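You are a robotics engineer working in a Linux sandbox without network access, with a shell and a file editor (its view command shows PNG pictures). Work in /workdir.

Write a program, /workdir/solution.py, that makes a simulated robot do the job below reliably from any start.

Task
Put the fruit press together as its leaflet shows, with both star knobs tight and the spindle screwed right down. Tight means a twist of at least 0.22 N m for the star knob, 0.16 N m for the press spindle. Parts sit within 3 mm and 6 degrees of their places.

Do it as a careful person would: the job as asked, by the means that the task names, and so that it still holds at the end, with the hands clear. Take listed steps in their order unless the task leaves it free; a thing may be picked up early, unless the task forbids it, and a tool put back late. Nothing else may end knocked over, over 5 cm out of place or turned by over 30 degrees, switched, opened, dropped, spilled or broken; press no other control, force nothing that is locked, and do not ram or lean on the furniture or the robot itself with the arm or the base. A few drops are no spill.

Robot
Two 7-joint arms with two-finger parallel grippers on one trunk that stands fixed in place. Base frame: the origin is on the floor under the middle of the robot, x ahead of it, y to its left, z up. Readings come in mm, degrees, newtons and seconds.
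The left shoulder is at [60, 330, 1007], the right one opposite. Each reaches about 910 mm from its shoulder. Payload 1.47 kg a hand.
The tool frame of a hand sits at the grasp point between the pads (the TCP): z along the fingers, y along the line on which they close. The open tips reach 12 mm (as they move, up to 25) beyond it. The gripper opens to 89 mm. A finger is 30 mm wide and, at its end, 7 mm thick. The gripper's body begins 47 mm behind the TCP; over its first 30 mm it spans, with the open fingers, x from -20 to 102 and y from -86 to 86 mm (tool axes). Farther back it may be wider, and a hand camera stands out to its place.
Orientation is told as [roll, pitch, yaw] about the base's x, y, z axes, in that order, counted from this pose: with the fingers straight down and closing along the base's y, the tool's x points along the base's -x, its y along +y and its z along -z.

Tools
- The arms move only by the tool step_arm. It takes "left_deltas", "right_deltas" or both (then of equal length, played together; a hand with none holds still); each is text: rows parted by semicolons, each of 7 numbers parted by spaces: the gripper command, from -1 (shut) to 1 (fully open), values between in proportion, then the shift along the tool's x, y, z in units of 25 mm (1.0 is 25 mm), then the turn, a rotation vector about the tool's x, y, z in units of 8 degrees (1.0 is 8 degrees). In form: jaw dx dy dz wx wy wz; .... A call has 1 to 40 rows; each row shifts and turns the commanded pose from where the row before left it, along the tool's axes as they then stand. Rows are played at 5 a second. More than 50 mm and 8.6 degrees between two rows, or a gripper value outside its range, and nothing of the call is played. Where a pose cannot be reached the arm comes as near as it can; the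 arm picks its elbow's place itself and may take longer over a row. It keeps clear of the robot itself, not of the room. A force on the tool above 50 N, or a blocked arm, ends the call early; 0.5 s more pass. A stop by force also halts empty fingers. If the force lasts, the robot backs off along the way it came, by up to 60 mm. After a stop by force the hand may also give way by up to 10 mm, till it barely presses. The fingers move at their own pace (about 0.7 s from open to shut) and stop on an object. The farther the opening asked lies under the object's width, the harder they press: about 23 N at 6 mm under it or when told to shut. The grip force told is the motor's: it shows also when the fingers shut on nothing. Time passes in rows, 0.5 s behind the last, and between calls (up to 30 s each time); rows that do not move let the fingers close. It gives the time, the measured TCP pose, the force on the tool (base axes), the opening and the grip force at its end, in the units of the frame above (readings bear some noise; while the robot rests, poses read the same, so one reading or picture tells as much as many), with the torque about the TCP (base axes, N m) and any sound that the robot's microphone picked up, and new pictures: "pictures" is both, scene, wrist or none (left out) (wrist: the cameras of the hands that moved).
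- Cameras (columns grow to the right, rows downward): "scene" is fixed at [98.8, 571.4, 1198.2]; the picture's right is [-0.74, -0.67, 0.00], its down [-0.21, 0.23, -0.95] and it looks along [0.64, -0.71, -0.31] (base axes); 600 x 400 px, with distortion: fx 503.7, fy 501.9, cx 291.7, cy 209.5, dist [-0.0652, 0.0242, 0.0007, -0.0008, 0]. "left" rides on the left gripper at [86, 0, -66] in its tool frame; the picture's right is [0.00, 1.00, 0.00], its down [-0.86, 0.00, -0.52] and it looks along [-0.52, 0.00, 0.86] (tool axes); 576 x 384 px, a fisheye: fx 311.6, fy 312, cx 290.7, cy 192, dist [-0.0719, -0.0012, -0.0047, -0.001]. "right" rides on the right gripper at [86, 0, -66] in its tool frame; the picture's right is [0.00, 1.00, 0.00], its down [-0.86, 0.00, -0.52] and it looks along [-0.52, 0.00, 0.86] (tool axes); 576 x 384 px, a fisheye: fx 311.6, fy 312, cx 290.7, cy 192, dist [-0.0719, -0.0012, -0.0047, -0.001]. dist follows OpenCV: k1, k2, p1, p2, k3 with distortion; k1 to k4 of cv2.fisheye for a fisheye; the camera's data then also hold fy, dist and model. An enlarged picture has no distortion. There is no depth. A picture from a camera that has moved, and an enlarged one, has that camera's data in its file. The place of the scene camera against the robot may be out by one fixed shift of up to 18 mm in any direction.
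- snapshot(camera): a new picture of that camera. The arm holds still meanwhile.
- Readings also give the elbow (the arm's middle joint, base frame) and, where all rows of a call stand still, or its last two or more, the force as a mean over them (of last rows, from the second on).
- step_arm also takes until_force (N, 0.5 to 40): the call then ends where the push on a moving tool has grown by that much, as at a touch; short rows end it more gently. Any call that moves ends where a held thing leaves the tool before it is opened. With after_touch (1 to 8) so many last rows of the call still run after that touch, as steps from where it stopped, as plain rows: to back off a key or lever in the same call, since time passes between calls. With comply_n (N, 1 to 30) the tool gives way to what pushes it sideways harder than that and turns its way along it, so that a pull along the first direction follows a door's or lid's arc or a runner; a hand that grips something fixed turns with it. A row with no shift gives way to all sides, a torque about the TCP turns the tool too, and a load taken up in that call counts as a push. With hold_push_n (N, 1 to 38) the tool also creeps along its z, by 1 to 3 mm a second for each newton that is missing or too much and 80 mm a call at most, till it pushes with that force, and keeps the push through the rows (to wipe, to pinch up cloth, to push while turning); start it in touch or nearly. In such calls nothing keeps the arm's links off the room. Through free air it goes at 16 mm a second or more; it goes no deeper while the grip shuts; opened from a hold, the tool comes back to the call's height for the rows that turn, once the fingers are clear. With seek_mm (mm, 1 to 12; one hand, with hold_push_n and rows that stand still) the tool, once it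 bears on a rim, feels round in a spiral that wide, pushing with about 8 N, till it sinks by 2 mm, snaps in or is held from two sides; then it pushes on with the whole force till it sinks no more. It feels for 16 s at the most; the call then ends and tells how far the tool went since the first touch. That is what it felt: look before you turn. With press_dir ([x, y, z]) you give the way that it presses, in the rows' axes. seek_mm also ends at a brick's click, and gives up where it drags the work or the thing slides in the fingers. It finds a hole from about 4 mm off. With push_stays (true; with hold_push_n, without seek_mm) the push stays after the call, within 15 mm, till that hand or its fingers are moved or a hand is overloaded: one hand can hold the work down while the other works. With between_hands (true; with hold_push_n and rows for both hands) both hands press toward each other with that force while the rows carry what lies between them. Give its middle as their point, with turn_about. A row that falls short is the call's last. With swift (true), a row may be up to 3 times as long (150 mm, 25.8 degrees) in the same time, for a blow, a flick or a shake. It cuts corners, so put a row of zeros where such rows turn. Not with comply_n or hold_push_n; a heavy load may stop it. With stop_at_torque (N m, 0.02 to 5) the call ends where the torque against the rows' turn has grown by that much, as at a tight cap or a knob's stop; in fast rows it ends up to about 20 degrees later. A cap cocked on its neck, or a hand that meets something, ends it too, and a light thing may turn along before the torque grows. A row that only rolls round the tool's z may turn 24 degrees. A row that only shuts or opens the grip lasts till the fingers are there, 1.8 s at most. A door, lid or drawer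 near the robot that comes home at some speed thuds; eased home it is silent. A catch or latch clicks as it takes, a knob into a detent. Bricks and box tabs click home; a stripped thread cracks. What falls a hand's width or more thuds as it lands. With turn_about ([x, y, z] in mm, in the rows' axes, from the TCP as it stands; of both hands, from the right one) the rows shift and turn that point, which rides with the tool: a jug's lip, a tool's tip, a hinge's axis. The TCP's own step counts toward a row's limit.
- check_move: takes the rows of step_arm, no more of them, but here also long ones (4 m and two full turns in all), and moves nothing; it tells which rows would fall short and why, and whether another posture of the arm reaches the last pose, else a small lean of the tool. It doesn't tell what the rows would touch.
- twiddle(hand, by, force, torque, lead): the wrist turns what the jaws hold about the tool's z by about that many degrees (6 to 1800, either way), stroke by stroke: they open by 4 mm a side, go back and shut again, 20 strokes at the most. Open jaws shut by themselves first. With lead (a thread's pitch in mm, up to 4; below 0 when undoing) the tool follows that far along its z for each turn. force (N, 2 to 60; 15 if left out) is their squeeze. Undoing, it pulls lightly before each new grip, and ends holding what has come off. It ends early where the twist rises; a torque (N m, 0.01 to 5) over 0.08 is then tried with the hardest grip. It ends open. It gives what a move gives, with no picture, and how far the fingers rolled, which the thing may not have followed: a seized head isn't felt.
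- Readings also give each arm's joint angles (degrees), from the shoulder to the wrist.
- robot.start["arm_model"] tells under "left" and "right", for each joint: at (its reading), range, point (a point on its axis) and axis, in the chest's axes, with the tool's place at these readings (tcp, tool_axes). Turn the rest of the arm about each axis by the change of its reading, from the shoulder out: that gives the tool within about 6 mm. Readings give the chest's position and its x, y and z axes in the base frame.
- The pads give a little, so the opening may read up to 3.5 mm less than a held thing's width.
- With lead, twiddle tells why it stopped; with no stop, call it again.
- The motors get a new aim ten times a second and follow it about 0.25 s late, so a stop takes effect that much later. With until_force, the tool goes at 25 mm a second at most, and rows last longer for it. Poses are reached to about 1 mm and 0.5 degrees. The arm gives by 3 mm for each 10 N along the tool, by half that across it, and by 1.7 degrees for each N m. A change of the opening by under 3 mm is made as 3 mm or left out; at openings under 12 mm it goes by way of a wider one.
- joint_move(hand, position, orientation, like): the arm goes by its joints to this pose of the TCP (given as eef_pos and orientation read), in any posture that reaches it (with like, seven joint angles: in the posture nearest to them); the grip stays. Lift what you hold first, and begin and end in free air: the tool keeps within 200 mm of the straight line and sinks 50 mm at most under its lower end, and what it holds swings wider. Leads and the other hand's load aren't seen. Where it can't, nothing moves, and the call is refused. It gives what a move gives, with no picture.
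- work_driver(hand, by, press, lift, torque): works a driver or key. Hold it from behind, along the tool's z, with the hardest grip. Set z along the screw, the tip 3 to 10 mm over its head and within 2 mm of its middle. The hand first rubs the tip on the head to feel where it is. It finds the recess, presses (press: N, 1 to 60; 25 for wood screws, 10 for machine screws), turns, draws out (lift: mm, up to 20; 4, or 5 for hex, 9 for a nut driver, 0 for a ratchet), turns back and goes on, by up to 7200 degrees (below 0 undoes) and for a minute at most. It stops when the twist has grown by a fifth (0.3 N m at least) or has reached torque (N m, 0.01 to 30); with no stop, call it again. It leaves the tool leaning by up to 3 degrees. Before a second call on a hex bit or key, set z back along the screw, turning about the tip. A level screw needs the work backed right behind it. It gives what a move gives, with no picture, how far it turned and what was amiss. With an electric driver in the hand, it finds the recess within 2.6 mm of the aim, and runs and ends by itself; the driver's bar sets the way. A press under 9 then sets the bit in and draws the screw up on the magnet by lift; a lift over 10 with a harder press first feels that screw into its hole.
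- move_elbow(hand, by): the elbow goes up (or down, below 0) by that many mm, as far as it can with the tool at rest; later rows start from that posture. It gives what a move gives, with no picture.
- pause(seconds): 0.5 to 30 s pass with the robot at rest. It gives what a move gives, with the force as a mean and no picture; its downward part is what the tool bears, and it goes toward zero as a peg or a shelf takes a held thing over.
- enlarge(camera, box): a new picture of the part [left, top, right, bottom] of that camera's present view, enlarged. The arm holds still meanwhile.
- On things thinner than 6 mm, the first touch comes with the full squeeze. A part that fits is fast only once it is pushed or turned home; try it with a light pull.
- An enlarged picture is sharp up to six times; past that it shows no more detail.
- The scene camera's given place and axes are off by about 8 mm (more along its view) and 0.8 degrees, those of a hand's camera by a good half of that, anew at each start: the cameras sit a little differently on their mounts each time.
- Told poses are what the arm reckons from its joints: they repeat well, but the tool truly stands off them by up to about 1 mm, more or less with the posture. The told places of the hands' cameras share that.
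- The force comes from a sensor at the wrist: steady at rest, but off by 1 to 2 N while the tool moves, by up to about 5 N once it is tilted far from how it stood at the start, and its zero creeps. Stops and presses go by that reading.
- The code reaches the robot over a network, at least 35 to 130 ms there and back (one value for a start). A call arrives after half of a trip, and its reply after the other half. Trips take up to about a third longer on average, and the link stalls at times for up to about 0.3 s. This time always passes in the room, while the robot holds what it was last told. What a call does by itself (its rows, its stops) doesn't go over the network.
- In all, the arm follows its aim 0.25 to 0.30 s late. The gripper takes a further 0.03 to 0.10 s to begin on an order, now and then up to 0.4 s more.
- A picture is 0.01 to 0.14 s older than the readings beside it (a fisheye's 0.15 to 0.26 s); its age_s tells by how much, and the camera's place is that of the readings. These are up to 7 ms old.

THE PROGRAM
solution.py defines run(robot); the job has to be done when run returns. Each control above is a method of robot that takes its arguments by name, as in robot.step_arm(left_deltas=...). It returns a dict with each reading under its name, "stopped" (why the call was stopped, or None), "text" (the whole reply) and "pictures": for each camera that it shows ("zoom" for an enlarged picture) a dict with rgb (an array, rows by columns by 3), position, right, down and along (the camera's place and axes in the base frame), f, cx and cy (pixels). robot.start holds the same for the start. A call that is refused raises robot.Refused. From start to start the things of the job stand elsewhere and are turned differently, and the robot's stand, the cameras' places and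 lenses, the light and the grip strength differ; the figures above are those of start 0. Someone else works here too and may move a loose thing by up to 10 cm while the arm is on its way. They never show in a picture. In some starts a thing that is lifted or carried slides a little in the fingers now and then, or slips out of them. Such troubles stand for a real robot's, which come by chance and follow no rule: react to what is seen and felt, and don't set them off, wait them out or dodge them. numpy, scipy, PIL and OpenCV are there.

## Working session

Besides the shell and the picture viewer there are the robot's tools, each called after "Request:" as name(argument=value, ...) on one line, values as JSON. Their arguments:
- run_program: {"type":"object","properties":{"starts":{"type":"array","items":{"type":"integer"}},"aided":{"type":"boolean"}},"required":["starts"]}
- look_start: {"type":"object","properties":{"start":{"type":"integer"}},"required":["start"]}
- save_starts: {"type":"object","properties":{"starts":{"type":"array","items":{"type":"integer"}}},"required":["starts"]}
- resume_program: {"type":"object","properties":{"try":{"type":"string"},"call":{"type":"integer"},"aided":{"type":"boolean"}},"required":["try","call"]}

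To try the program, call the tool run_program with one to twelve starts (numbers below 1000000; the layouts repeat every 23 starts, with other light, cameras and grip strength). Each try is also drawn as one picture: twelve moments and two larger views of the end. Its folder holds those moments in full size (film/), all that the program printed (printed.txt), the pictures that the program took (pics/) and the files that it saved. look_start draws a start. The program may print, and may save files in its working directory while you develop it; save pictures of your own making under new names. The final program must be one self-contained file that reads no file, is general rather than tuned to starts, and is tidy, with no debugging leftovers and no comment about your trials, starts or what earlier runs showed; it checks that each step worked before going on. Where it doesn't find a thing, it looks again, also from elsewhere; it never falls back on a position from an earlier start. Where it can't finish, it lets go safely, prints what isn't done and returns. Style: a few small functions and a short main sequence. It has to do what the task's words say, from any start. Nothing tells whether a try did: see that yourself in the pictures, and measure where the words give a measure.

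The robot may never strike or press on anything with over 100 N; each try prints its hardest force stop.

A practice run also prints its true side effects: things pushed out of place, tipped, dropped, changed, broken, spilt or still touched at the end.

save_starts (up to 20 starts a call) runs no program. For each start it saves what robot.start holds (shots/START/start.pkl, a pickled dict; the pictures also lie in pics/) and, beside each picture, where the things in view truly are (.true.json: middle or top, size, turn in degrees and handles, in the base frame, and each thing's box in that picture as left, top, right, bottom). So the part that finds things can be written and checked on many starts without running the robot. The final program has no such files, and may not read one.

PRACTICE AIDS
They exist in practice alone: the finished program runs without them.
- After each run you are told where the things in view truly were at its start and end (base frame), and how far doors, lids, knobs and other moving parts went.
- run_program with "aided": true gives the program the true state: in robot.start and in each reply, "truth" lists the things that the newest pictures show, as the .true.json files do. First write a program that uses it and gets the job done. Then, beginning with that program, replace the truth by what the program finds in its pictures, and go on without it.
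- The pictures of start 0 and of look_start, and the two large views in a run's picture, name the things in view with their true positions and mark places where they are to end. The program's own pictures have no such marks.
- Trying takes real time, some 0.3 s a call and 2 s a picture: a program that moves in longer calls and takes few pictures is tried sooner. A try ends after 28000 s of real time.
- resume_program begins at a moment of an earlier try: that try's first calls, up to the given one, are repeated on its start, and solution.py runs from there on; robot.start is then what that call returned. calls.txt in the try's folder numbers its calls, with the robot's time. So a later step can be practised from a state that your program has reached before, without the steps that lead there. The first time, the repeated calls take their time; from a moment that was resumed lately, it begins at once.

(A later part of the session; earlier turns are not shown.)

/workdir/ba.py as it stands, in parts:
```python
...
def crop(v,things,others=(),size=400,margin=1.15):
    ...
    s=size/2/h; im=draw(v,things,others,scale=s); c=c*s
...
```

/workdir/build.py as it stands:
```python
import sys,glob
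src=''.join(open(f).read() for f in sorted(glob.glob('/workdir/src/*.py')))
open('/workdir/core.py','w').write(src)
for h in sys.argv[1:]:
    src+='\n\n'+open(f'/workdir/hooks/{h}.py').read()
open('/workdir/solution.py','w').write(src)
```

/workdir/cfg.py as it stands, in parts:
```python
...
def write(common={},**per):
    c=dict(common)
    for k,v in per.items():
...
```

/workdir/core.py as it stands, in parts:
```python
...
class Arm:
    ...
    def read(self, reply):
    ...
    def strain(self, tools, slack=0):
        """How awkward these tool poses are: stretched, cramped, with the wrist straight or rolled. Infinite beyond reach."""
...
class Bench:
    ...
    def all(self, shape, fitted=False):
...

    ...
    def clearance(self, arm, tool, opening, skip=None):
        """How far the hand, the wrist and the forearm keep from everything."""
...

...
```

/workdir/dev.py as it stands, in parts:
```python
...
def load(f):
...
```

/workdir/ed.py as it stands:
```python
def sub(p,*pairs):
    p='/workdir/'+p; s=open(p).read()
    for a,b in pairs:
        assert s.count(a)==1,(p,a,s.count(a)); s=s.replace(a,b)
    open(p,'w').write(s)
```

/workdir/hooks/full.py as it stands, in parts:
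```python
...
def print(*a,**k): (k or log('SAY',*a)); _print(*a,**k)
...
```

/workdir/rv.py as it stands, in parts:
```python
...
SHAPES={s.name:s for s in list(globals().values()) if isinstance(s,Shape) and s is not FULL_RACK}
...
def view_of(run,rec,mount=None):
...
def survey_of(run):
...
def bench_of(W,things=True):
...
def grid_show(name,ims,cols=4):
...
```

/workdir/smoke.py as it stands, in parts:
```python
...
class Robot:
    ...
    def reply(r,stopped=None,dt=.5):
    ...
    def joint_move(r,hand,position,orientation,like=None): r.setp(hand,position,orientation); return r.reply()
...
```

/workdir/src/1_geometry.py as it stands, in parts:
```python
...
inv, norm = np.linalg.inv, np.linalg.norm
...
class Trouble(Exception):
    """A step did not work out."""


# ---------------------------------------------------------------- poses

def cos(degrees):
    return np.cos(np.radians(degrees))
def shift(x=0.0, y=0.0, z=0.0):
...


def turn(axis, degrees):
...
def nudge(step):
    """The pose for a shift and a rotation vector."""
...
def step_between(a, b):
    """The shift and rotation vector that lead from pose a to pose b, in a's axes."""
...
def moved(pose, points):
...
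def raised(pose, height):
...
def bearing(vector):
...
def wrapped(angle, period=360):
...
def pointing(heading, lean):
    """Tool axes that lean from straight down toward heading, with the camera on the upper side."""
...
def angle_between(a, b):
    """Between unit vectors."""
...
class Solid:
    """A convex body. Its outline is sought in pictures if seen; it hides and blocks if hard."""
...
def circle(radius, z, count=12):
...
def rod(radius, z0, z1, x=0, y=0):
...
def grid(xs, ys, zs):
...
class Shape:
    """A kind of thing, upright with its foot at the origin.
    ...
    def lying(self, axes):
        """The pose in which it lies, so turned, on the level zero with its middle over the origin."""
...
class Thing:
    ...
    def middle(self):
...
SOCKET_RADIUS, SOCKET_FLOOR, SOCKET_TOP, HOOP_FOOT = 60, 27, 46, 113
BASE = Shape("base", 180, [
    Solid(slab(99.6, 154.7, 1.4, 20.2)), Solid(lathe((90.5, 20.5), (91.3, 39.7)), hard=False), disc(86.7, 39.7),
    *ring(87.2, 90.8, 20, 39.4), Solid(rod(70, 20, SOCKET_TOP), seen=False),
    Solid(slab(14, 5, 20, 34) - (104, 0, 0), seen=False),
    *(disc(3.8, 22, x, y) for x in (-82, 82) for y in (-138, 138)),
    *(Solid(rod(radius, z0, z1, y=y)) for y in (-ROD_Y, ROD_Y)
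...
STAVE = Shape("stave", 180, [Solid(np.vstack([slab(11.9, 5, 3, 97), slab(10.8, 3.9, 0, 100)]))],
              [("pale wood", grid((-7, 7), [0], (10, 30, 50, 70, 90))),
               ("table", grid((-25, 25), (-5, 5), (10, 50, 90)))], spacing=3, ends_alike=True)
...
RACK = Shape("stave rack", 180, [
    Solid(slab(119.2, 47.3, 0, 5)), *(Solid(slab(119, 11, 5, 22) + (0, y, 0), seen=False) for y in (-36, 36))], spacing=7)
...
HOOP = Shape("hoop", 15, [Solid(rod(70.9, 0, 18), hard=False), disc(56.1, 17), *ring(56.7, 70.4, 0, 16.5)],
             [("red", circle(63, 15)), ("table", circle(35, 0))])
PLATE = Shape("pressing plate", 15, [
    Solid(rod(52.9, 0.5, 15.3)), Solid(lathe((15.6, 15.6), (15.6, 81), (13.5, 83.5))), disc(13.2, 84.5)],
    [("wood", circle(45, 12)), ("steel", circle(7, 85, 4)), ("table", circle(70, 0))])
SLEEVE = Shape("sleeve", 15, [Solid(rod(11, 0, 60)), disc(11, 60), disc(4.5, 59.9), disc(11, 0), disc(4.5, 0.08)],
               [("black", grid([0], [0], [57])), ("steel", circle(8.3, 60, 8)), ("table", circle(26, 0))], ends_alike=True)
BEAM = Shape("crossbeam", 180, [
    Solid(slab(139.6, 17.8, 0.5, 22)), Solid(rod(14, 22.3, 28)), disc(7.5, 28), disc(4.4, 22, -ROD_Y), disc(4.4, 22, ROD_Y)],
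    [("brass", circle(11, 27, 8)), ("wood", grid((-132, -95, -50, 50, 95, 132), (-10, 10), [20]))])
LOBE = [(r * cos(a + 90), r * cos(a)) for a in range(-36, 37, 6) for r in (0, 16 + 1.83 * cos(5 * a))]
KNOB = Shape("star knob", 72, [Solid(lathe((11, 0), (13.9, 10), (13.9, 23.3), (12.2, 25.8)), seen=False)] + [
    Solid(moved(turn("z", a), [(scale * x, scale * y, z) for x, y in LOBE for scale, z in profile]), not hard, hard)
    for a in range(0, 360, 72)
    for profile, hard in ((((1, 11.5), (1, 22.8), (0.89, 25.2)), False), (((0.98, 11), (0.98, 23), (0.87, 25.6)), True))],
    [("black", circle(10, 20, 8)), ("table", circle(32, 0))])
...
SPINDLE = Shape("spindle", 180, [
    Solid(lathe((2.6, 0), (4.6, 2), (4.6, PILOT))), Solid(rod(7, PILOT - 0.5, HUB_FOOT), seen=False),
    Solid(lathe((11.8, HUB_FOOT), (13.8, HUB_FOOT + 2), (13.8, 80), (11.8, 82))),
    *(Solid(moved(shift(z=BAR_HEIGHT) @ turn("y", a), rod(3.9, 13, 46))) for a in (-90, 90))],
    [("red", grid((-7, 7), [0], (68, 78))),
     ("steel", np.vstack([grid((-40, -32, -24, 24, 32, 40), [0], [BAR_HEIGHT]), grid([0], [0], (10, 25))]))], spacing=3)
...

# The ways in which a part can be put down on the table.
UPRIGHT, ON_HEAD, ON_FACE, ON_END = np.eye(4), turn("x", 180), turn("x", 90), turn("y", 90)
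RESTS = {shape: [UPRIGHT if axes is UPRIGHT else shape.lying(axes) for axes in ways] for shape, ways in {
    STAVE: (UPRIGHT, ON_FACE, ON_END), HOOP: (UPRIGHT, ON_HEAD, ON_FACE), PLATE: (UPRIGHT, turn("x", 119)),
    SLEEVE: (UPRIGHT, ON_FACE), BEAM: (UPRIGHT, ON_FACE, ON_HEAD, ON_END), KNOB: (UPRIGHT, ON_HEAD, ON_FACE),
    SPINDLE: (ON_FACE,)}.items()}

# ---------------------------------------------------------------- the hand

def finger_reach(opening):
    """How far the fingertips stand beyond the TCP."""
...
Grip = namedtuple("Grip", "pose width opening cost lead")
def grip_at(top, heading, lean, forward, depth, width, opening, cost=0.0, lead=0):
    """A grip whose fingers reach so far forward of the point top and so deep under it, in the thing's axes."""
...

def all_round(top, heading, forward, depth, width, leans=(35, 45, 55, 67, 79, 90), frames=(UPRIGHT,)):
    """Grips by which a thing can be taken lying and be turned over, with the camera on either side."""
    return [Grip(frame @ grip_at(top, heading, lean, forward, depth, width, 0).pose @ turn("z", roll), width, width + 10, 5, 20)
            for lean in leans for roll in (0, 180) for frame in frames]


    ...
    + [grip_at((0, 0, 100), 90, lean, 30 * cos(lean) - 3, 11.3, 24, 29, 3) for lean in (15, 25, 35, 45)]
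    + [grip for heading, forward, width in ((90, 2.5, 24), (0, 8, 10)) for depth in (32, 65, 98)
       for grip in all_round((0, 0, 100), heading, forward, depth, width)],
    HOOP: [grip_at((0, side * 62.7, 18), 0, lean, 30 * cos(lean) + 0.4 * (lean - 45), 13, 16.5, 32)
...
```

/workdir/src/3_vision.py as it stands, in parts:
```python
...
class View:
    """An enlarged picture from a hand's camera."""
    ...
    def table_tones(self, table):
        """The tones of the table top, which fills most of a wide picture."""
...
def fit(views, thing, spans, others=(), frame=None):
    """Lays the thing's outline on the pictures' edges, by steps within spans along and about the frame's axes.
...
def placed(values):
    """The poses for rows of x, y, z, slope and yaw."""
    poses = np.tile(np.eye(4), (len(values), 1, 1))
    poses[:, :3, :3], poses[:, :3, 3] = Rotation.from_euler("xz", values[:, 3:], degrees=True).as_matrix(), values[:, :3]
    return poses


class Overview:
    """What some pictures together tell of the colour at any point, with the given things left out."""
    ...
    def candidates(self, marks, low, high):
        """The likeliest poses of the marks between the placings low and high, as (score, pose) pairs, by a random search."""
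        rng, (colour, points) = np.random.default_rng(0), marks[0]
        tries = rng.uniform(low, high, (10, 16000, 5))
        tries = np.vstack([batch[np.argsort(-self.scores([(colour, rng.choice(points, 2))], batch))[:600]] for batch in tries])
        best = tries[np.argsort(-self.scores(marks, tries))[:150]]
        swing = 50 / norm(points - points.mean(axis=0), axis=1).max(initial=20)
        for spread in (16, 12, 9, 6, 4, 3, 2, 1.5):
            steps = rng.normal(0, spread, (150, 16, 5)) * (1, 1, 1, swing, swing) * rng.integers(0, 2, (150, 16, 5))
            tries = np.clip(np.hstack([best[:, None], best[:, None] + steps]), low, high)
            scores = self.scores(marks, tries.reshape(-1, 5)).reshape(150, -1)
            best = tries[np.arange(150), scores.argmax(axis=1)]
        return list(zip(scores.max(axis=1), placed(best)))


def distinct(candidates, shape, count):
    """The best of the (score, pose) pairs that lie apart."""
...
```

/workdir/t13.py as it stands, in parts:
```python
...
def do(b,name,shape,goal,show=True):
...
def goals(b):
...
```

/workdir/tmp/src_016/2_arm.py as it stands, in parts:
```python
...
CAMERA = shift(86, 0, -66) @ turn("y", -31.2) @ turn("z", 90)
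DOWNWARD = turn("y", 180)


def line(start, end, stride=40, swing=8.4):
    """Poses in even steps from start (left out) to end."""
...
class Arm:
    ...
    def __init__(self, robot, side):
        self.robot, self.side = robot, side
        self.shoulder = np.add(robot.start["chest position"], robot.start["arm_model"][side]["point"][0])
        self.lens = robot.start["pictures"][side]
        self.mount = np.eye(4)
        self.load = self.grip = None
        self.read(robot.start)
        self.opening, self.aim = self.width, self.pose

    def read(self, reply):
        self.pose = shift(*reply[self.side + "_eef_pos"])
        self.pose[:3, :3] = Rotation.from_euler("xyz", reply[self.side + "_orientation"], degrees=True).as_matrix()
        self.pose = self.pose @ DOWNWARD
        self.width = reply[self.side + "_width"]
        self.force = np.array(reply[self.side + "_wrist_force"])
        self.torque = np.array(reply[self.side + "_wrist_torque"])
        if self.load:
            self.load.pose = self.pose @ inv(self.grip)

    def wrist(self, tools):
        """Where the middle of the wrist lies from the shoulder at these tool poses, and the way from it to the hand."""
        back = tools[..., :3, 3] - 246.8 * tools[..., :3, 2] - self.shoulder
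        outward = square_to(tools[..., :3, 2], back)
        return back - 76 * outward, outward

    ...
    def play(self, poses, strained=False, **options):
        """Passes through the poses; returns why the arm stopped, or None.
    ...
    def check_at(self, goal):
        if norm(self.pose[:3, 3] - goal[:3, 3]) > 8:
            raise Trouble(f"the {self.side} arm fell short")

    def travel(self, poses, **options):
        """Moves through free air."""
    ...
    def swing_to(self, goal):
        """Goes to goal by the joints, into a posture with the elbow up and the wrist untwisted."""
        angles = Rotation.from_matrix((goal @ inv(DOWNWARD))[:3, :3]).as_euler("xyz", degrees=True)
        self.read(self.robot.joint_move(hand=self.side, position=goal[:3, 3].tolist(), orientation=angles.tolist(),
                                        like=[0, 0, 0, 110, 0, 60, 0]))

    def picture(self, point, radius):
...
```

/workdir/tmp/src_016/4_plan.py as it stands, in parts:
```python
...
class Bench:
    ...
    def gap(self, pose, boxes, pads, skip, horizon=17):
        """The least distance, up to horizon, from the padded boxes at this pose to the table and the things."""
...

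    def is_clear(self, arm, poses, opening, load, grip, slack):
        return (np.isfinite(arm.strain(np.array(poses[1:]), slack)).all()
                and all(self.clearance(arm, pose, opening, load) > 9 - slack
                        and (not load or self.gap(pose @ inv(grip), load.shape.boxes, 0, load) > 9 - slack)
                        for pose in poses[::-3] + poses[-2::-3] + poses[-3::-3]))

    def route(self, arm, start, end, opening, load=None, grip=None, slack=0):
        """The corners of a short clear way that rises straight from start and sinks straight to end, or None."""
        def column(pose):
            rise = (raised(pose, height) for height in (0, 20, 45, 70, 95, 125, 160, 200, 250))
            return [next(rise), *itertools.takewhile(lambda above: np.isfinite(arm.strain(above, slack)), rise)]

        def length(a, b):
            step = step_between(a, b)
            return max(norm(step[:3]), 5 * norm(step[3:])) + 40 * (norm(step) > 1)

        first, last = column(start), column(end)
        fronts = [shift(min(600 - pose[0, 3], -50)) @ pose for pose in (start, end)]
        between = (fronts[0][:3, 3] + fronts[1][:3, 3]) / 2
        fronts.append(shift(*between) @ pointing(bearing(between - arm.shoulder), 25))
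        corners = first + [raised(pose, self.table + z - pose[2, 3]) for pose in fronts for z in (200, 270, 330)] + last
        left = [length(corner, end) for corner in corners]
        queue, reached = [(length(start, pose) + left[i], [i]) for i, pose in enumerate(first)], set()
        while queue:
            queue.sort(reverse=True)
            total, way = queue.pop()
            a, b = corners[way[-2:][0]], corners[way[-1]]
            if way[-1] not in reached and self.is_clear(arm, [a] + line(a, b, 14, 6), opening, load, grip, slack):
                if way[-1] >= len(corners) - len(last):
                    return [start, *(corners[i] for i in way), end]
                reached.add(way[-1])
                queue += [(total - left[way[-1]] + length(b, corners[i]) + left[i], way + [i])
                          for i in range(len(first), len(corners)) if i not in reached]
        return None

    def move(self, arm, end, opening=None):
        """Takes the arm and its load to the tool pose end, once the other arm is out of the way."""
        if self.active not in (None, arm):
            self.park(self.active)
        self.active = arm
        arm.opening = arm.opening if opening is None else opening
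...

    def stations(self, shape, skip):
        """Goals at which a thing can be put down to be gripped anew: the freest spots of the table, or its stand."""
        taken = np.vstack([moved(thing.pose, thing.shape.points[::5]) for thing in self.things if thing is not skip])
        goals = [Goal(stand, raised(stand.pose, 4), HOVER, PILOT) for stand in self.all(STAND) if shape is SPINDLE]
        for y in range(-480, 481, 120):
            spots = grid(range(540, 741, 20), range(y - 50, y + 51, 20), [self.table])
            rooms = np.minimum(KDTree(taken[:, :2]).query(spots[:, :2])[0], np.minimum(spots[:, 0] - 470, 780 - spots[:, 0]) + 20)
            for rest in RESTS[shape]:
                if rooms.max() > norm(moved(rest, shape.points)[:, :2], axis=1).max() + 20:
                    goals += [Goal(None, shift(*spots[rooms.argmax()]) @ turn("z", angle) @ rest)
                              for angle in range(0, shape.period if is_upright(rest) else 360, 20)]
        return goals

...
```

```bash
cd /workdir; python - <<'E'
from ed import sub
sub('src/3_vision.py',('"""The poses for rows of x, y, z, slope and yaw."""','"""The poses for rows of x, y, z, roll, pitch and yaw."""'),
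 ('Rotation.from_euler("xz", values','Rotation.from_euler("xyz", values'),
 ('(10, 16000, 5))','(10, 16000, 6))'),
 ('steps = rng.normal(0, spread, (150, 16, 5)) * (1, 1, 1, swing, swing) * rng.integers(0, 2, (150, 16, 5))','steps = rng.normal(0, spread, (150, 16, 6)) * np.repeat((1, swing), 3) * rng.integers(0, 2, (150, 16, 6))'),
 ('tries.reshape(-1, 5)','tries.reshape(-1, 6)'))
E
cat > t21.py <<'E'
"""fallen finder on the cases"""
from rv import *
import sys,time
np.set_printoptions(suppress=True,linewidth=200)
def fallen_marks(shape, rest):
    points = moved(rest, shape.points)
    (x0, y0, _), (x1, y1, _) = points.min(axis=0) - 11, points.max(axis=0) + 11
    ring = np.vstack([grid((x0, x1), np.linspace(y0, y1, 6)[1:-1], [5]), grid(np.linspace(x0, x1, 6)[1:-1], (y0, y1), [5])])
    return [(colour, moved(rest, marks)) for colour, marks in shape.marks if colour != "table"] + [("no " + shape.marks[0][0], ring)]
def guesses(bench, views, shape, centre, reach, count):
    low, high = np.r_[centre[:2] - reach, bench.table, -45, -45, -200], np.r_[centre[:2] + reach, bench.table + 50, 45, 45, 200]
    overviews = [Overview(views, things) for things in (bench.things, [thing for thing in bench.things if thing.shape not in (BASE, RACK)])]
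    return [(score, pose @ rest) for overview in overviews for rest in RESTS[shape]
                     for score, pose in distinct(overview.candidates(fallen_marks(shape, rest), low, high),Shape0,count)]
class Shape0: middle=np.zeros(3)
def err(shape,p,q):
    return '%.0fmm %.0f°'%(norm(moved(p,shape.middle)-moved(q,shape.middle)),min(angle_between(p[:3,2],q[:3,2]),angle_between(p[:3,2],-q[:3,2])))
WH={}
def views_of(run,recs):
    if run not in WH:
        W,vs=survey_of(run); WH[run]={s:np.median([v.table_tones(740) for v in vs if v.arm.side==s],axis=0) for s in('left','right')}
    vs=[view_of(run,r) for r in recs]
    for v in vs: v.arm.table_tones=WH[run][v.arm.side]
    return vs
if __name__=='__main__':
  for a in sys.argv[1:]:
    run='runs/'+a.split(':')[0]
    for i,c in enumerate(pickle.load(open(run+'/cases.pkl','rb'))):
        if not c.get('close') or (':' in a and str(i) not in a.split(':')[1].split(',')): continue
        shape=SHAPES[c['shape']]; b=bench_of(c); wide=views_of(run,c['wide']); close=views_of(run,c['close']); t0=time.time(); tc=np.array(c['truth']['centre'])
        g=distinct(guesses(b,wide,shape,moved(c['last'],shape.middle),280,3),shape,4); t1=time.time()
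        print(run[5:],i,shape.name[-5:],'wide',*['%.2f:%.0f'%(s,norm(moved(p,shape.middle)-tc)) for s,p in g],'%.0fs'%(t1-t0),end=' | ')
        g=sorted(guesses(b,close+wide,shape,tc+3,40,1),key=lambda x:-x[0])[:2]; ref=c['pose'] if c['pose'] is not None else shift(*tc-shape.middle)
        print('close',*['%.2f %s'%(s,err(shape,p,ref)) for s,p in g],end=' | ')
        ms=[fit(close,Thing(shape,p@turn('z',a)),(5,5,5,8,8,12),b.things) for s,p in g for a in range(0,shape.period,24)]
        m=max(ms,key=lambda m:m.score); m=fit(close,Thing(shape,m.pose),(3,3,3,5,5,8),b.things)
        print('fit %.2f (oracle %.2f)'%(m.score,c.get('score') or 0),err(shape,m.pose,ref),'spin %.0f'%wrapped(angle_between(m.pose[:3,0],ref[:3,0]),180),'%.0fs'%(time.time()-t1),flush=True)
E
python build.py; python t21.py 016_start1 016_start7
```

```text
016_start1 0 stave wide 0.84:9 0.80:18 0.72:43 3s | close 0.84 8mm 2° 0.83 8mm 3° | fit 0.65 (oracle 0.61) 4mm 2° spin -40 10s
016_start1 1 stave wide 0.88:6 0.83:17 0.79:17 0.76:32 3s | close 0.87 9mm 7° 0.82 12mm 5° | fit 0.60 (oracle 0.59) 0mm 0° spin 2 10s
016_start1 2 stave wide 0.88:4 0.86:19 0.76:30 3s | close 0.87 5mm 5° 0.87 5mm 5° | fit 0.72 (oracle 0.72) 1mm 1° spin 1 9s
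016_start1 3 stave wide 0.88:6 0.84:26 0.80:55 0.76:69 3s | close 0.88 9mm 5° 0.87 8mm 9° | fit 0.72 (oracle 0.71) 0mm 0° spin -0 10s
016_start1 4 stave wide 0.91:7 0.87:28 0.83:55 0.80:67 3s | close 0.93 6mm 8° 0.93 6mm 6° | fit 0.74 (oracle 0.67) 4mm 3° spin 8 12s
016_start1 5 hoop wide 0.89:17 0.85:13 0.77:161 0.76:190 3s | close 0.91 4mm 16° 0.91 12mm 13° | fit 0.71 (oracle 0.00) 2mm 16° spin 48 7s
016_start1 6 plate wide 0.74:40 0.72:6 0.59:36 0.58:100 3s | close 0.78 2mm 7° 0.78 2mm 7° | fit 0.81 (oracle 0.78) 1mm 1° spin -26 5s
016_start1 7 leeve wide 0.80:18 0.79:25 0.78:39 0.77:38 2s | close 0.79 16mm 27° 0.79 16mm 27° | fit 0.23 (oracle 0.71) 13mm 27° spin -23 4s
016_start7 0 stave wide 0.78:28 0.78:33 0.77:36 0.76:21 4s | close 0.78 27mm 27° 0.76 24mm 6° | fit 0.50 (oracle 0.67) 21mm 10° spin -9 9s
016_start7 1 stave wide 0.87:294 0.82:55 0.81:20 0.81:294 3s | close 0.80 8mm 1° 0.80 11mm 4° | fit 0.94 (oracle 0.94) 0mm 0° spin -0 10s
016_start7 2 stave wide 0.85:13 0.84:36 0.80:25 0.78:66 3s | close 0.87 9mm 4° 0.82 8mm 13° | fit 0.61 (oracle 0.64) 1mm 0° spin 36 10s
016_start7 3 stave wide 0.88:10 0.85:29 0.84:65 0.78:50 4s | close 0.87 9mm 1° 0.87 7mm 3° | fit 0.75 (oracle 0.65) 0mm 0° spin 1 8s
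016_start7 4 stave wide 0.93:8 0.86:30 0.81:44 0.80:33 4s | close 0.95 6mm 2° 0.95 7mm 2° | fit 0.86 (oracle 0.86) 0mm 0° spin -0 12s
016_start7 5 stave wide 0.90:6 0.84:17 0.81:62 0.73:24 5s | close 0.91 8mm 1° 0.90 4mm 4° | fit 0.69 (oracle 0.68) 0mm 0° spin 0 14s
016_start7 6 stave wide 0.86:225 0.86:213 0.83:221 0.82:236 4s | close 0.82 11mm 2° 0.82 11mm 2° | fit 0.74 (oracle 0.73) 1mm 0° spin 1 14s
016_start7 7 hoop wide 0.94:10 0.87:29 0.86:31 0.74:46 4s | close 0.94 6mm 3° 0.94 6mm 3° | fit 0.76 (oracle 0.76) 0mm 0° spin -45 8s
016_start7 8 hoop wide 0.73:75 0.73:69 0.73:59 0.73:12 5s | close 0.76 5mm 54° 0.71 56mm 13° | fit 0.57 (oracle 0.00) 1mm 55° spin -64 11s
```

```bash
cd /workdir; cat > t22.py <<'E'
from t21 import *
ims=[]
for a in sys.argv[1:]:
    run,i=a.split(':'); run='runs/'+run; c=pickle.load(open(run+'/cases.pkl','rb'))[int(i)]; b=bench_of(c); close=views_of(run,c['close']); th=Thing(SHAPES[c['shape']],c['pose']); print(c['truth'],c['pose'].round(2)[2],th.middle.round(1))
    ims+=[crop(v,[th],b.things,300,1.3) for v in close]
grid_show('f',ims,4)
E
python t22.py 016_start1:0 016_start7:2 016_start1:1
```

```text
{'name': 'basket stave', 'centre': [857.0, -74.0, 745.0], 'size': [24.0, 10.0, 100.0], 'yaw': 20.0, 'tilt': 90, 'foot_top_z': [740.0, 750.0]} [  0.14   0.99  -0.03 745.33] [857.5 -75.2 743.9]
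{'name': 'basket stave', 'centre': [815.0, -229.0, 767.0], 'size': [24.0, 10.0, 100.0], 'yaw': 110.0, 'tilt': 90, 'foot_top_z': [762.0, 772.0]} [ -0.11   0.99  -0.01 767.87] [ 816.  -230.6  767.4]
{'name': 'basket stave', 'centre': [778.0, -10.0, 781.0], 'size': [24.0, 10.0, 100.0], 'yaw': -59.0, 'tilt': 104, 'foot_top_z': [761.0, 800.0]} [  0.03   0.97  -0.26 795.59] [777.9 -11.8 782.6]
```

View /workdir/tmp/f.png

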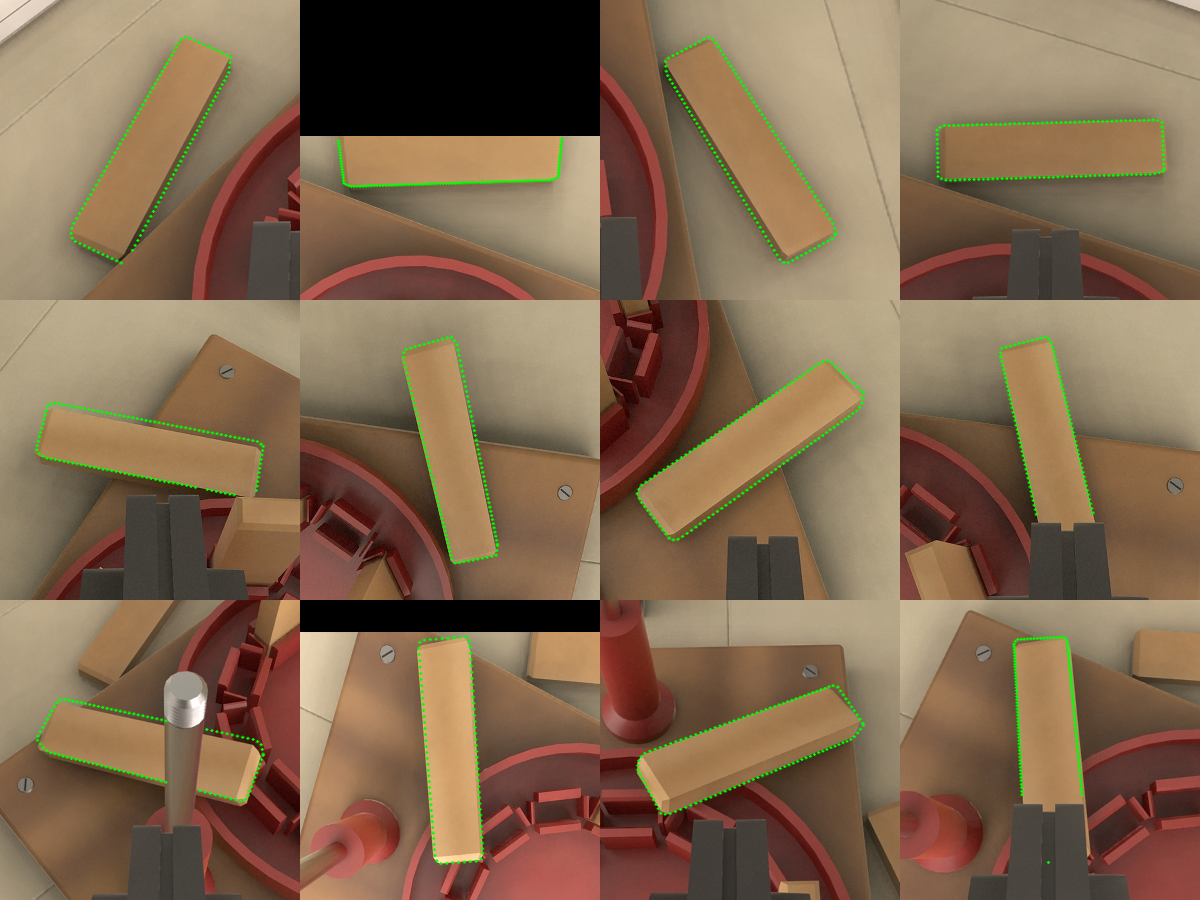

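```bash
cd /workdir; cat > t23.py <<'E'
from t21 import *
def coarse(v,k):
    rgb=cv2.resize(v.rgb,None,fx=k,fy=k,interpolation=cv2.INTER_AREA); k=len(rgb)/len(v.rgb)
    return View(dict(rgb=rgb,f=v.f*k,cx=(v.centre[0]+.5)*k-.5,cy=(v.centre[1]+.5)*k-.5),v.arm)
for a in sys.argv[1:]:
    run='runs/'+a
    for i,c in enumerate(pickle.load(open(run+'/cases.pkl','rb'))):
        if not c.get('close') or c['shape']!='stave': continue
        shape=STAVE; b=bench_of(c); close=views_of(run,c['close']); tc=np.array(c['truth']['centre']); print(run[5:],i,'oracle roll %.0f'%np.degrees(np.arcsin(abs(c['pose'][2,0]))),end=' ')
        g=sorted(guesses(b,close,shape,tc+3,40,1),key=lambda x:-x[0])[:1]
        for k in (.6,.4,.28):
            vs=[coarse(v,k) for v in close]
            ms=[fit(vs,Thing(shape,p@turn('z',a)),(7,7,7,8,8,12),b.things) for s,p in g for a in range(0,shape.period,24)]
            m=max(ms,key=lambda m:m.score); m=fit(vs,Thing(shape,m.pose),(3,3,3,5,5,8),b.things)
            print('| %.2f %.1fmm tilt%+.0f roll %.0f'%(m.score,norm(moved(m.pose,shape.middle)-tc),np.degrees(np.arcsin(abs(m.pose[2,2])))-abs(90-c['truth']['tilt']),np.degrees(np.arcsin(abs(m.pose[2,0])))),end=' ')
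        print(flush=True)
E
python t23.py 016_start1 > tmp/a.txt & python t23.py 016_start7; wait; cat tmp/a.txt
```

```text
016_start7 0 oracle roll 1 | 0.28 39.1mm tilt-15 roll 23 | 0.34 37.9mm tilt-13 roll 22 | 0.41 37.6mm tilt-13 roll 22 
016_start7 1 oracle roll 2 | 0.93 0.8mm tilt-0 roll 2 | 0.96 0.4mm tilt-0 roll 2 | 0.98 0.4mm tilt-0 roll 3 
016_start7 2 oracle roll 6 | 0.73 2.7mm tilt+1 roll 7 | 0.86 1.6mm tilt+1 roll 30 | 0.91 2.2mm tilt+2 roll 1 
016_start7 3 oracle roll 3 | 0.92 1.0mm tilt+0 roll 4 | 0.91 2.9mm tilt+0 roll 29 | 0.94 2.8mm tilt+0 roll 29 
016_start7 4 oracle roll 2 | 0.91 2.0mm tilt+0 roll 7 | 0.93 2.2mm tilt+0 roll 8 | 0.89 2.5mm tilt+0 roll 11 
016_start7 5 oracle roll 3 | 0.94 1.2mm tilt-1 roll 4 | 0.95 1.4mm tilt-1 roll 6 | 0.97 2.8mm tilt+0 roll 28 
016_start7 6 oracle roll 0 | 0.88 0.5mm tilt-0 roll 0 | 0.94 0.8mm tilt-0 roll 0 | 0.98 0.7mm tilt-0 roll 0 
016_start1 0 oracle roll 8 | 0.83 3.3mm tilt+1 roll 32 | 0.92 4.7mm tilt+0 roll 5 | 0.93 3.5mm tilt+1 roll 32 
016_start1 1 oracle roll 1 | 0.66 2.5mm tilt+2 roll 10 | 0.75 2.9mm tilt+0 roll 32 | 0.96 1.5mm tilt+0 roll 12 
016_start1 2 oracle roll 90 | 0.92 1.1mm tilt+0 roll 90 | 0.94 1.5mm tilt+0 roll 90 | 0.95 1.4mm tilt+0 roll 90 
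016_start1 3 oracle roll 2 | 0.85 0.8mm tilt+0 roll 1 | 0.87 1.0mm tilt+0 roll 2 | 0.90 0.8mm tilt+0 roll 1 
016_start1 4 oracle roll 3 | 0.77 0.6mm tilt+0 roll 9 | 0.94 1.2mm tilt+0 roll 2 | 0.88 1.1mm tilt+0 roll 7 
```

```bash
cd /workdir; python - <<'E'
from ed import sub
sub('src/3_vision.py',('"""The poses for rows of x, y, z, roll, pitch and yaw."""','"""The poses for rows of x, y, z, slope and yaw."""'),
 ('Rotation.from_euler("xyz", values','Rotation.from_euler("xz", values'),
 ('(10, 16000, 6))','(10, 16000, 5))'),
 ('steps = rng.normal(0, spread, (150, 16, 6)) * np.repeat((1, swing), 3) * rng.integers(0, 2, (150, 16, 6))','steps = rng.normal(0, spread, (150, 16, 5)) * (1, 1, 1, swing, swing) * rng.integers(0, 2, (150, 16, 5))'),
 ('tries.reshape(-1, 6)','tries.reshape(-1, 5)'))
s=open('src/1_geometry.py').read()
a=s.index('# The ways in which a part can be put down'); b=s.index('\n\n# ---------------------------------------------------------------- the hand')
s=s[:a]+'''# The ways in which a part can rest on the table, with its length along y.
UPRIGHT, ON_HEAD, ON_FACE, ACROSS = np.eye(4), turn("x", 180), turn("x", 90), turn("z", 90)
RESTS = {shape: [shape.lying(axes) for axes in ways] for shape, ways in {
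    STAVE: (UPRIGHT, ON_FACE, ON_FACE @ ACROSS), HOOP: (UPRIGHT, ON_HEAD), PLATE: (UPRIGHT, turn("x", 119)),
    SLEEVE: (UPRIGHT, ON_FACE), BEAM: (ACROSS, ACROSS @ ON_FACE, ACROSS @ ON_HEAD), KNOB: (UPRIGHT, ON_HEAD, ON_FACE),
    SPINDLE: (ON_FACE,)}.items()}
'''+s[b:]
open('src/1_geometry.py','w').write(s)
E
python build.py; cat > t24.py <<'E'
"""planner on the real cases"""
from t13 import *
import rv
def case_bench(run,i):
    c=pickle.load(open('runs/'+run+'/cases.pkl','rb'))[i]; b=rv.bench_of(c); th=Thing(rv.SHAPES[c['shape']],c['pose']); th.astray=True; b.things.append(th)
    b.things=[t for t in b.things if not(t.shape is STAVE and not t.fitted and t is not th and (t.pose[2,2]<.9 and t.pose[2,2]>-.9))]
    for t in b.things:
        if t.shape is th.shape and t is not th and not t.fitted: t.shape=Shape('other',180,t.shape.solids,spacing=3)
    G=[g for g in goals(b) if g[1] is th.shape and not any(norm(t.pose[:2,3]-g[2].pose[:2,3])<5 for t in b.all(th.shape,True))]
    return b,th,G[0]
if __name__=='__main__':
  for a in sys.argv[1:]:
    run,ids=a.split(':')
    for i in ids.split(','):
        b,th,G=case_bench(run,int(i)); print('--',run,i,th.middle.round()); do(b,*G)
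E
python t24.py 016_start1:0,1,2,3,4 > tmp/a.txt & python t24.py 016_start7:0,1,2,3,4,5;  wait; cat tmp/a.txt
```

```text
-- 016_start7 0 [714.  60. 795.]
0      l g37 w24 take (726 60 862) lean15 h-4 rel18 camup c1.8 | put (580 -70 858) lean25 h-10 rel28 camup c0.5 STATION up1 1.4s
0      r g37 w24 take (580 -70 858) lean25 h-10 rel-37 camup c0.7 | put (785 -150 885) lean25 h0 rel-14 camup c0.4  0.3s
-- 016_start7 1 [727.  51. 763.]
-60    r g39 w24 take (669 41 797) lean23 h14 rel-17 CAMLOW c3.7 | put (750 -194 884) lean45 h-60 rel-71 camup c1.6  0.8s
-- 016_start7 2 [ 816. -231.  767.]
60     NONE 0.9s
-- 016_start7 3 [576. 101. 745.]
60     NONE 1.1s
-- 016_start7 4 [ 593. -230.  746.]
-30    NONE 1.3s
-- 016_start7 5 [ 727. -189.  786.]
-90    NONE 0.9s
-- 016_start1 0 [857. -75. 744.]
0      NONE 0.3s
-- 016_start1 1 [778. -12. 783.]
-60    r g41 w24 take (744 -31 818) lean40 h29 rel6 camup c3.1 | put (743 -132 863) lean35 h-60 rel-76 CAMLOW c3.8  0.7s
-- 016_start1 2 [517.  60. 752.]
60     r g80 w10 take (497 100 773) lean35 h-64 rel-109 CAMLOW c1.5 | put (536 189 834) lean55 h80 rel33 camup c0.7 STATION up1 1.4s
60     r g38 w24 take (535 211 857) lean35 h-10 rel-59 camup c0.9 | put (752 -53 884) lean35 h60 rel38 camup c0.6  0.5s
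-- 016_start1 3 [601. 102. 746.]
-30    NONE 1.4s
-- 016_start1 4 [603. -28. 746.]
-90    NONE 0.9s
```

```bash
cd /workdir; cat > t25.py <<'E'
from t24 import *
for a in sys.argv[1:]:
    run,ids=a.split(':')
    for i in ids.split(','):
        b,th,G=case_bench(run,int(i)); ok=[]; n=0
        if th.pose[2,1]<0: th.pose=th.pose@turn('z',180)
        for arm in b.arms:
          for at in (-5,5,20,35,50,65,80,95,105):
            for lean in range(-60,61,10):
              for tilt in (0,-10,10,-20,20):
                for roll in (0,180):
                    tool=th.pose@shift(0,-2.5+15*abs(np.sin(np.radians(lean)))+12*abs(np.sin(np.radians(tilt))),at)@turn('z',tilt)@turn('x',lean)@turn('x',90)@turn('z',90+roll)@shift(z=-finger_reach(24))
                    if not np.isfinite(arm.strain(tool)): continue
                    n+=1; c=[b.clearance(arm,tool,o,th) for o in(28,34)]
                    if c[0]>.5: ok.append((round(min(c[0],9),1),round(min(c[1],9),1),arm.side[0],at,lean,tilt,roll))
        print(run,i,th.middle.round(),'yaw %.0f'%bearing(th.pose[:,2]),n,len(ok),'untilted',len([o for o in ok if o[5]==0]),str(sorted(ok,key=lambda o:(abs(o[5]),-o[0]))[:5]).replace('np.float64',''),flush=True)
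E
python t25.py 016_start1:0,3,4 > tmp/a.txt & python t25.py 016_start7:2,3,4,5;  wait; cat tmp/a.txt
```

```text
016_start7 2 [ 816. -231.  767.] yaw 21 430 2 untilted 0 [((4.1), (4.0), 'r', 65, -20, 20, 0), ((2.0), (2.0), 'r', 95, -30, 20, 0)]
016_start7 3 [576. 101. 745.] yaw -95 1836 103 untilted 36 [((1.7), (1.8), 'r', 105, 10, 0, 0), ((1.7), (1.8), 'r', 105, 10, 0, 180), ((1.7), (1.8), 'l', 105, 10, 0, 0), ((1.7), (1.8), 'l', 105, 10, 0, 180), ((1.5), (1.7), 'r', 105, 0, 0, 0)]
016_start7 4 [ 593. -230.  746.] yaw -77 1602 10 untilted 0 [((1.0), (-0.1), 'r', 35, 10, -10, 0), ((1.0), (-0.1), 'r', 35, 10, -10, 180), ((1.0), (-0.5), 'r', 35, 20, -10, 0), ((1.0), (-0.5), 'r', 35, 20, -10, 180), ((0.8), (-0.5), 'r', 35, 30, -10, 0)]
016_start7 5 [ 727. -189.  786.] yaw -91 616 2 untilted 0 [((3.9), (2.7), 'r', 105, 10, 20, 0), ((3.9), (2.7), 'r', 105, 10, 20, 180)]
016_start1 0 [857. -75. 744.] yaw -70 32 0 untilted 0 []
016_start1 3 [601. 102. 746.] yaw -81 1648 267 untilted 34 [((2.0), (-0.5), 'r', -5, 10, 0, 0), ((2.0), (-0.5), 'r', -5, 10, 0, 180), ((2.0), (-0.5), 'l', -5, 10, 0, 0), ((2.0), (-0.5), 'l', -5, 10, 0, 180), ((1.9), (-0.5), 'l', 5, -10, 0, 0)]
016_start1 4 [603. -28. 746.] yaw 94 1712 0 untilted 0 []
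```

```bash
cd /workdir; python - <<'E'
from ed import sub
sub('src/1_geometry.py',
 ('*ring(87.2, 90.8, 20, 39.4), Solid(rod(70, 20, SOCKET_TOP), seen=False),','*ring(87.2, 90.8, 20, 39.4), *ring(52, 70, 20, SOCKET_TOP), Solid(rod(87, 20, SOCKET_FLOOR), seen=False),'),
 ('''def all_round(top, heading, forward, depth, width, leans=(35, 45, 55, 67, 79, 90), frames=(UPRIGHT,)):
    """Grips by which a thing can be taken lying and be turned over, with the camera on either side."""
    return [Grip(frame @ grip_at(top, heading, lean, forward, depth, width, 0).pose @ turn("z", roll), width, width + 10, 5, 20)
''','''def all_round(top, heading, forward, depth, width, leans=(35, 45, 55, 67, 79, 90), frames=(UPRIGHT,), play=10, cost=5):
    """Grips by which a thing can be taken lying and be turned over, with the camera on either side."""
    return [Grip(frame @ grip_at(top, heading, lean, forward, depth, width, 0).pose @ turn("z", roll), width, width + play, cost, 20)
'''),
 ('''    + [grip for heading, forward, width in ((90, 2.5, 24), (0, 8, 10)) for depth in (32, 65, 98)
       for grip in all_round((0, 0, 100), heading, forward, depth, width)],''',
 '''    + [grip for heading, forward, width, play, cost in (
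        (90, 2.5, 24, 10, 5), (0, 8, 10, 10, 5), (90, 1.5, 24, 5, 9), (83, 0, 24, 7, 20), (97, 0, 24, 7, 20),
        (73, 7, 24, 10, 22), (107, 7, 24, 10, 22)) for depth in (32, 48, 65, 82, 98, 112)
       for grip in all_round((0, 0, 100), heading, forward, depth, width, play=play, cost=cost)],'''),
 ('''    [("black", grid([0], [0], [57])), ("steel", circle(8.3, 60, 8)), ("table", circle(26, 0))], ends_alike=True)''',)*2 if 0 else
 ('''[("black", grid([0], [0], [57])), ("steel", circle(8.3, 60, 8)), ("table", circle(26, 0))], ends_alike=True)''',
  '''[("steel", circle(8.3, 60, 8)), ("black", grid([0], [0], [57])), ("table", circle(26, 0))], ends_alike=True)'''),
 ('''[("brass", circle(11, 27, 8)), ("wood", grid((-132, -95, -50, 50, 95, 132), (-10, 10), [20]))])''',
  '''[("wood", grid((-132, -95, -50, 50, 95, 132), (-10, 10), [20])), ("brass", circle(11, 27, 8))])'''),
 ('''            for lean in leans for roll''','''            for lean in leans for roll'''))
sub('src/2_arm.py',
 ('''        self.mount = np.eye(4)
''','''        self.mount, self.table_tones = np.eye(4), None
'''),
 ('''        self.width = reply[self.side + "_width"]
''','''        self.width, self.joints = reply[self.side + "_width"], np.array(reply[self.side + "_joint angles"])
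'''),
 ('''    def wrist(self, tools):''','''    def is_contorted(self):
        """Whether the joints have drifted far from the posture with the elbow up."""
        return (np.abs(self.joints - POSTURE) > (80, 90, 115, 180, 150, 95, 170)).any()

    def wrist(self, tools):'''),
 ('''        """Goes to goal by the joints, into a posture with the elbow up and the wrist untwisted."""''','''        """Goes to goal by the joints, into the posture with the elbow up."""'''),
 ('''        self.read(self.robot.joint_move(hand=self.side, position=goal[:3, 3].tolist(), orientation=angles.tolist(),
                                        like=[0, 0, 0, 110, 0, 60, 0]))
''','''        try:
            self.read(self.robot.joint_move(hand=self.side, position=goal[:3, 3].tolist(), orientation=angles.tolist(), like=POSTURE))
        except self.robot.Refused as refusal:
            print("The posture stays as it is:", refusal)
        self.aim = self.pose
'''),
 ('DOWNWARD = turn("y", 180)\n','DOWNWARD = turn("y", 180)\nPOSTURE = [0, 0, 0, 110, 0, 60, 0]\n'))
s=open('src/4_plan.py').read()
a=s.index('    def is_clear(self'); b=s.index('    def stations(self')
s=s[:a]+'''    def is_clear(self, arm, poses, opening, load, grip, slack):
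        """Whether the hand and its load keep 9 mm, less the slack, from everything at all these poses."""
        return all(self.clearance(arm, pose, opening, load) > 9 - slack
                   and (not load or self.gap(pose @ inv(grip), load.shape.boxes, 0, load) > 9 - max(slack, 0))
                   for pose in poses[::-3] + poses[-2::-3] + poses[-3::-3])

    def route(self, arm, start, end, opening, load=None, grip=None, slack=0):
        """The corners of a short clear way that rises straight from start and sinks straight to end, or None."""
        def column(pose):
            rise = (raised(pose, height) for height in (0, 20, 45, 70, 95, 125, 160, 200, 250))
            return [next(rise), *itertools.takewhile(lambda above: np.isfinite(arm.strain(above, slack)), rise)]

        def length(a, b):
            step, near_edge = step_between(a, b), max(640 - b[0, 3], 0) if load else 0
            return max(norm(step[:3]), 5 * norm(step[3:])) + (40 + 2 * near_edge) * (norm(step) > 1)

        first, last, halfway = column(start), column(end), start @ nudge(step_between(start, end) / 2)
        vias = [shift(min(600 - pose[0, 3], -50)) @ pose for pose in (start, end)]
        between = (vias[0][:3, 3] + vias[1][:3, 3]) / 2
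        vias.append(shift(*between) @ pointing(bearing(between - arm.shoulder), 25))
        vias += [shift(x - halfway[0, 3]) @ halfway for x in (640, 675, 770) if load]
        corners = first + [raised(pose, self.table + z - pose[2, 3]) for pose in vias for z in (200, 270, 330)] + last
        left = [length(corner, end) for corner in corners]
        queue, reached = [(length(start, pose) + left[i], [i]) for i, pose in enumerate(first)], set()
        while queue:
            queue.sort(reverse=True)
            total, way = queue.pop()
            if way[-1] in reached:
                continue
            a, b = corners[way[-2:][0]], corners[way[-1]]
            poses = line(a, b, 14, 6)
            if np.isfinite(arm.strain(np.array(poses), slack)).all() and self.is_clear(arm, [a] + poses, opening, load, grip, slack):
                if way[-1] >= len(corners) - len(last):
                    return [start, *(corners[i] for i in way), end]
                reached.add(way[-1])
                queue += [(total - left[way[-1]] + length(b, corners[i]) + left[i], way + [i])
                          for i in range(len(first), len(corners)) if i not in reached]
        return None

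    def lowered(self, arm, poses):
        """The way through the poses, sunk until the load is carried just clear of what stands below."""
        def is_free(pose):
            return (np.isfinite(arm.strain(pose)) and self.clearance(arm, pose, arm.width, arm.load) > 16
                    and self.gap(pose @ inv(arm.grip), arm.load.shape.boxes, 0, arm.load) > 16)

        places = np.array(poses)[:, :3, 3]
        drops = [0, *(next(drop for drop in range(0, 400, 12) if not is_free(raised(pose, -12 - drop))) for pose in poses[1:-1]), 0]
        apart = norm(places[:, None, :2] - places[:, :2], axis=2)
        levels = np.minimum((places[:, 2] - drops - 1.3 * np.maximum(apart - 12, 0)).max(axis=1), places[:, 2])
        way = [raised(pose, level - pose[2, 3]) for pose, level in zip(poses, levels)]
        return way[:1] + [b for a, b, drop in zip(way, way[1:], places[1:, 2] - levels[1:]) if drop < 1 or norm(step_between(a, b)) > 1]

    def follow_route(self, arm, end):
        """Takes the arm to the tool pose end; a load is carried low and slowly."""
        trip = arm, arm.pose, end, max(arm.width, arm.opening), arm.load, arm.grip
        way = self.route(*trip, slack=-7) or self.route(*trip, slack=1) or self.route(*trip, slack=5)
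        if not way:
            raise Trouble(f"no clear way for the {arm.side} arm")
        poses = way[:1]
        for a, b in zip(way, way[1:]):
            if norm(step_between(a, b)) > 1:
                poses += line(a, b, 22 if arm.load else 40) + [b]
        arm.travel((self.lowered(arm, poses) if arm.load else poses)[1:-1] or [end])

    def move(self, arm, end, opening=None):
        """Takes the arm and its load to the tool pose end, with the other arm out of the way."""
        if self.active not in (None, arm) or arm.is_contorted() and not arm.load:
            self.park(self.active or arm)
        self.active = arm
        arm.opening = arm.opening if opening is None else opening
        try:
            self.follow_route(arm, end)
        except FellShort:
            self.park(arm)
            self.active = arm
            self.follow_route(arm, end)

    def parking(self, arm):
        return shift(620, np.sign(arm.shoulder[1]) * 540, self.table + 340) @ pointing(0, 25)

    def park(self, arm):
        """Takes the arm aside, and its joints back into their posture."""
        try:
            self.follow_route(arm, self.parking(arm))
        except FellShort:
            arm.play(line(arm.pose, raised(arm.pose, self.table + 340 - arm.pose[2, 3])))
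        if arm.pose[2, 3] > self.table + 280:
            arm.swing_to(self.parking(arm))
        self.active = None

'''+s[b:]
open('src/4_plan.py','w').write(s)
sub('src/1_geometry.py',('''    """A step did not work out."""
''','''    """A step did not work out."""


class FellShort(Trouble):
    """An arm did not reach its aim."""
'''))
sub('src/2_arm.py',('raise Trouble(f"the {self.side} arm fell short")','raise FellShort(f"the {self.side} arm fell short")'))
E
grep -n "def plan" -A32 src/4_plan.py | head -5
```

```text
214:    def plan(self, things, goal, failures):
215-        """The first leg of the easiest way to bring one of the things to the goal, by stations if need be, or None.
216-
217-        A thing that has gone astray comes first. Room is checked only for the ways that look best.
218-        """
```

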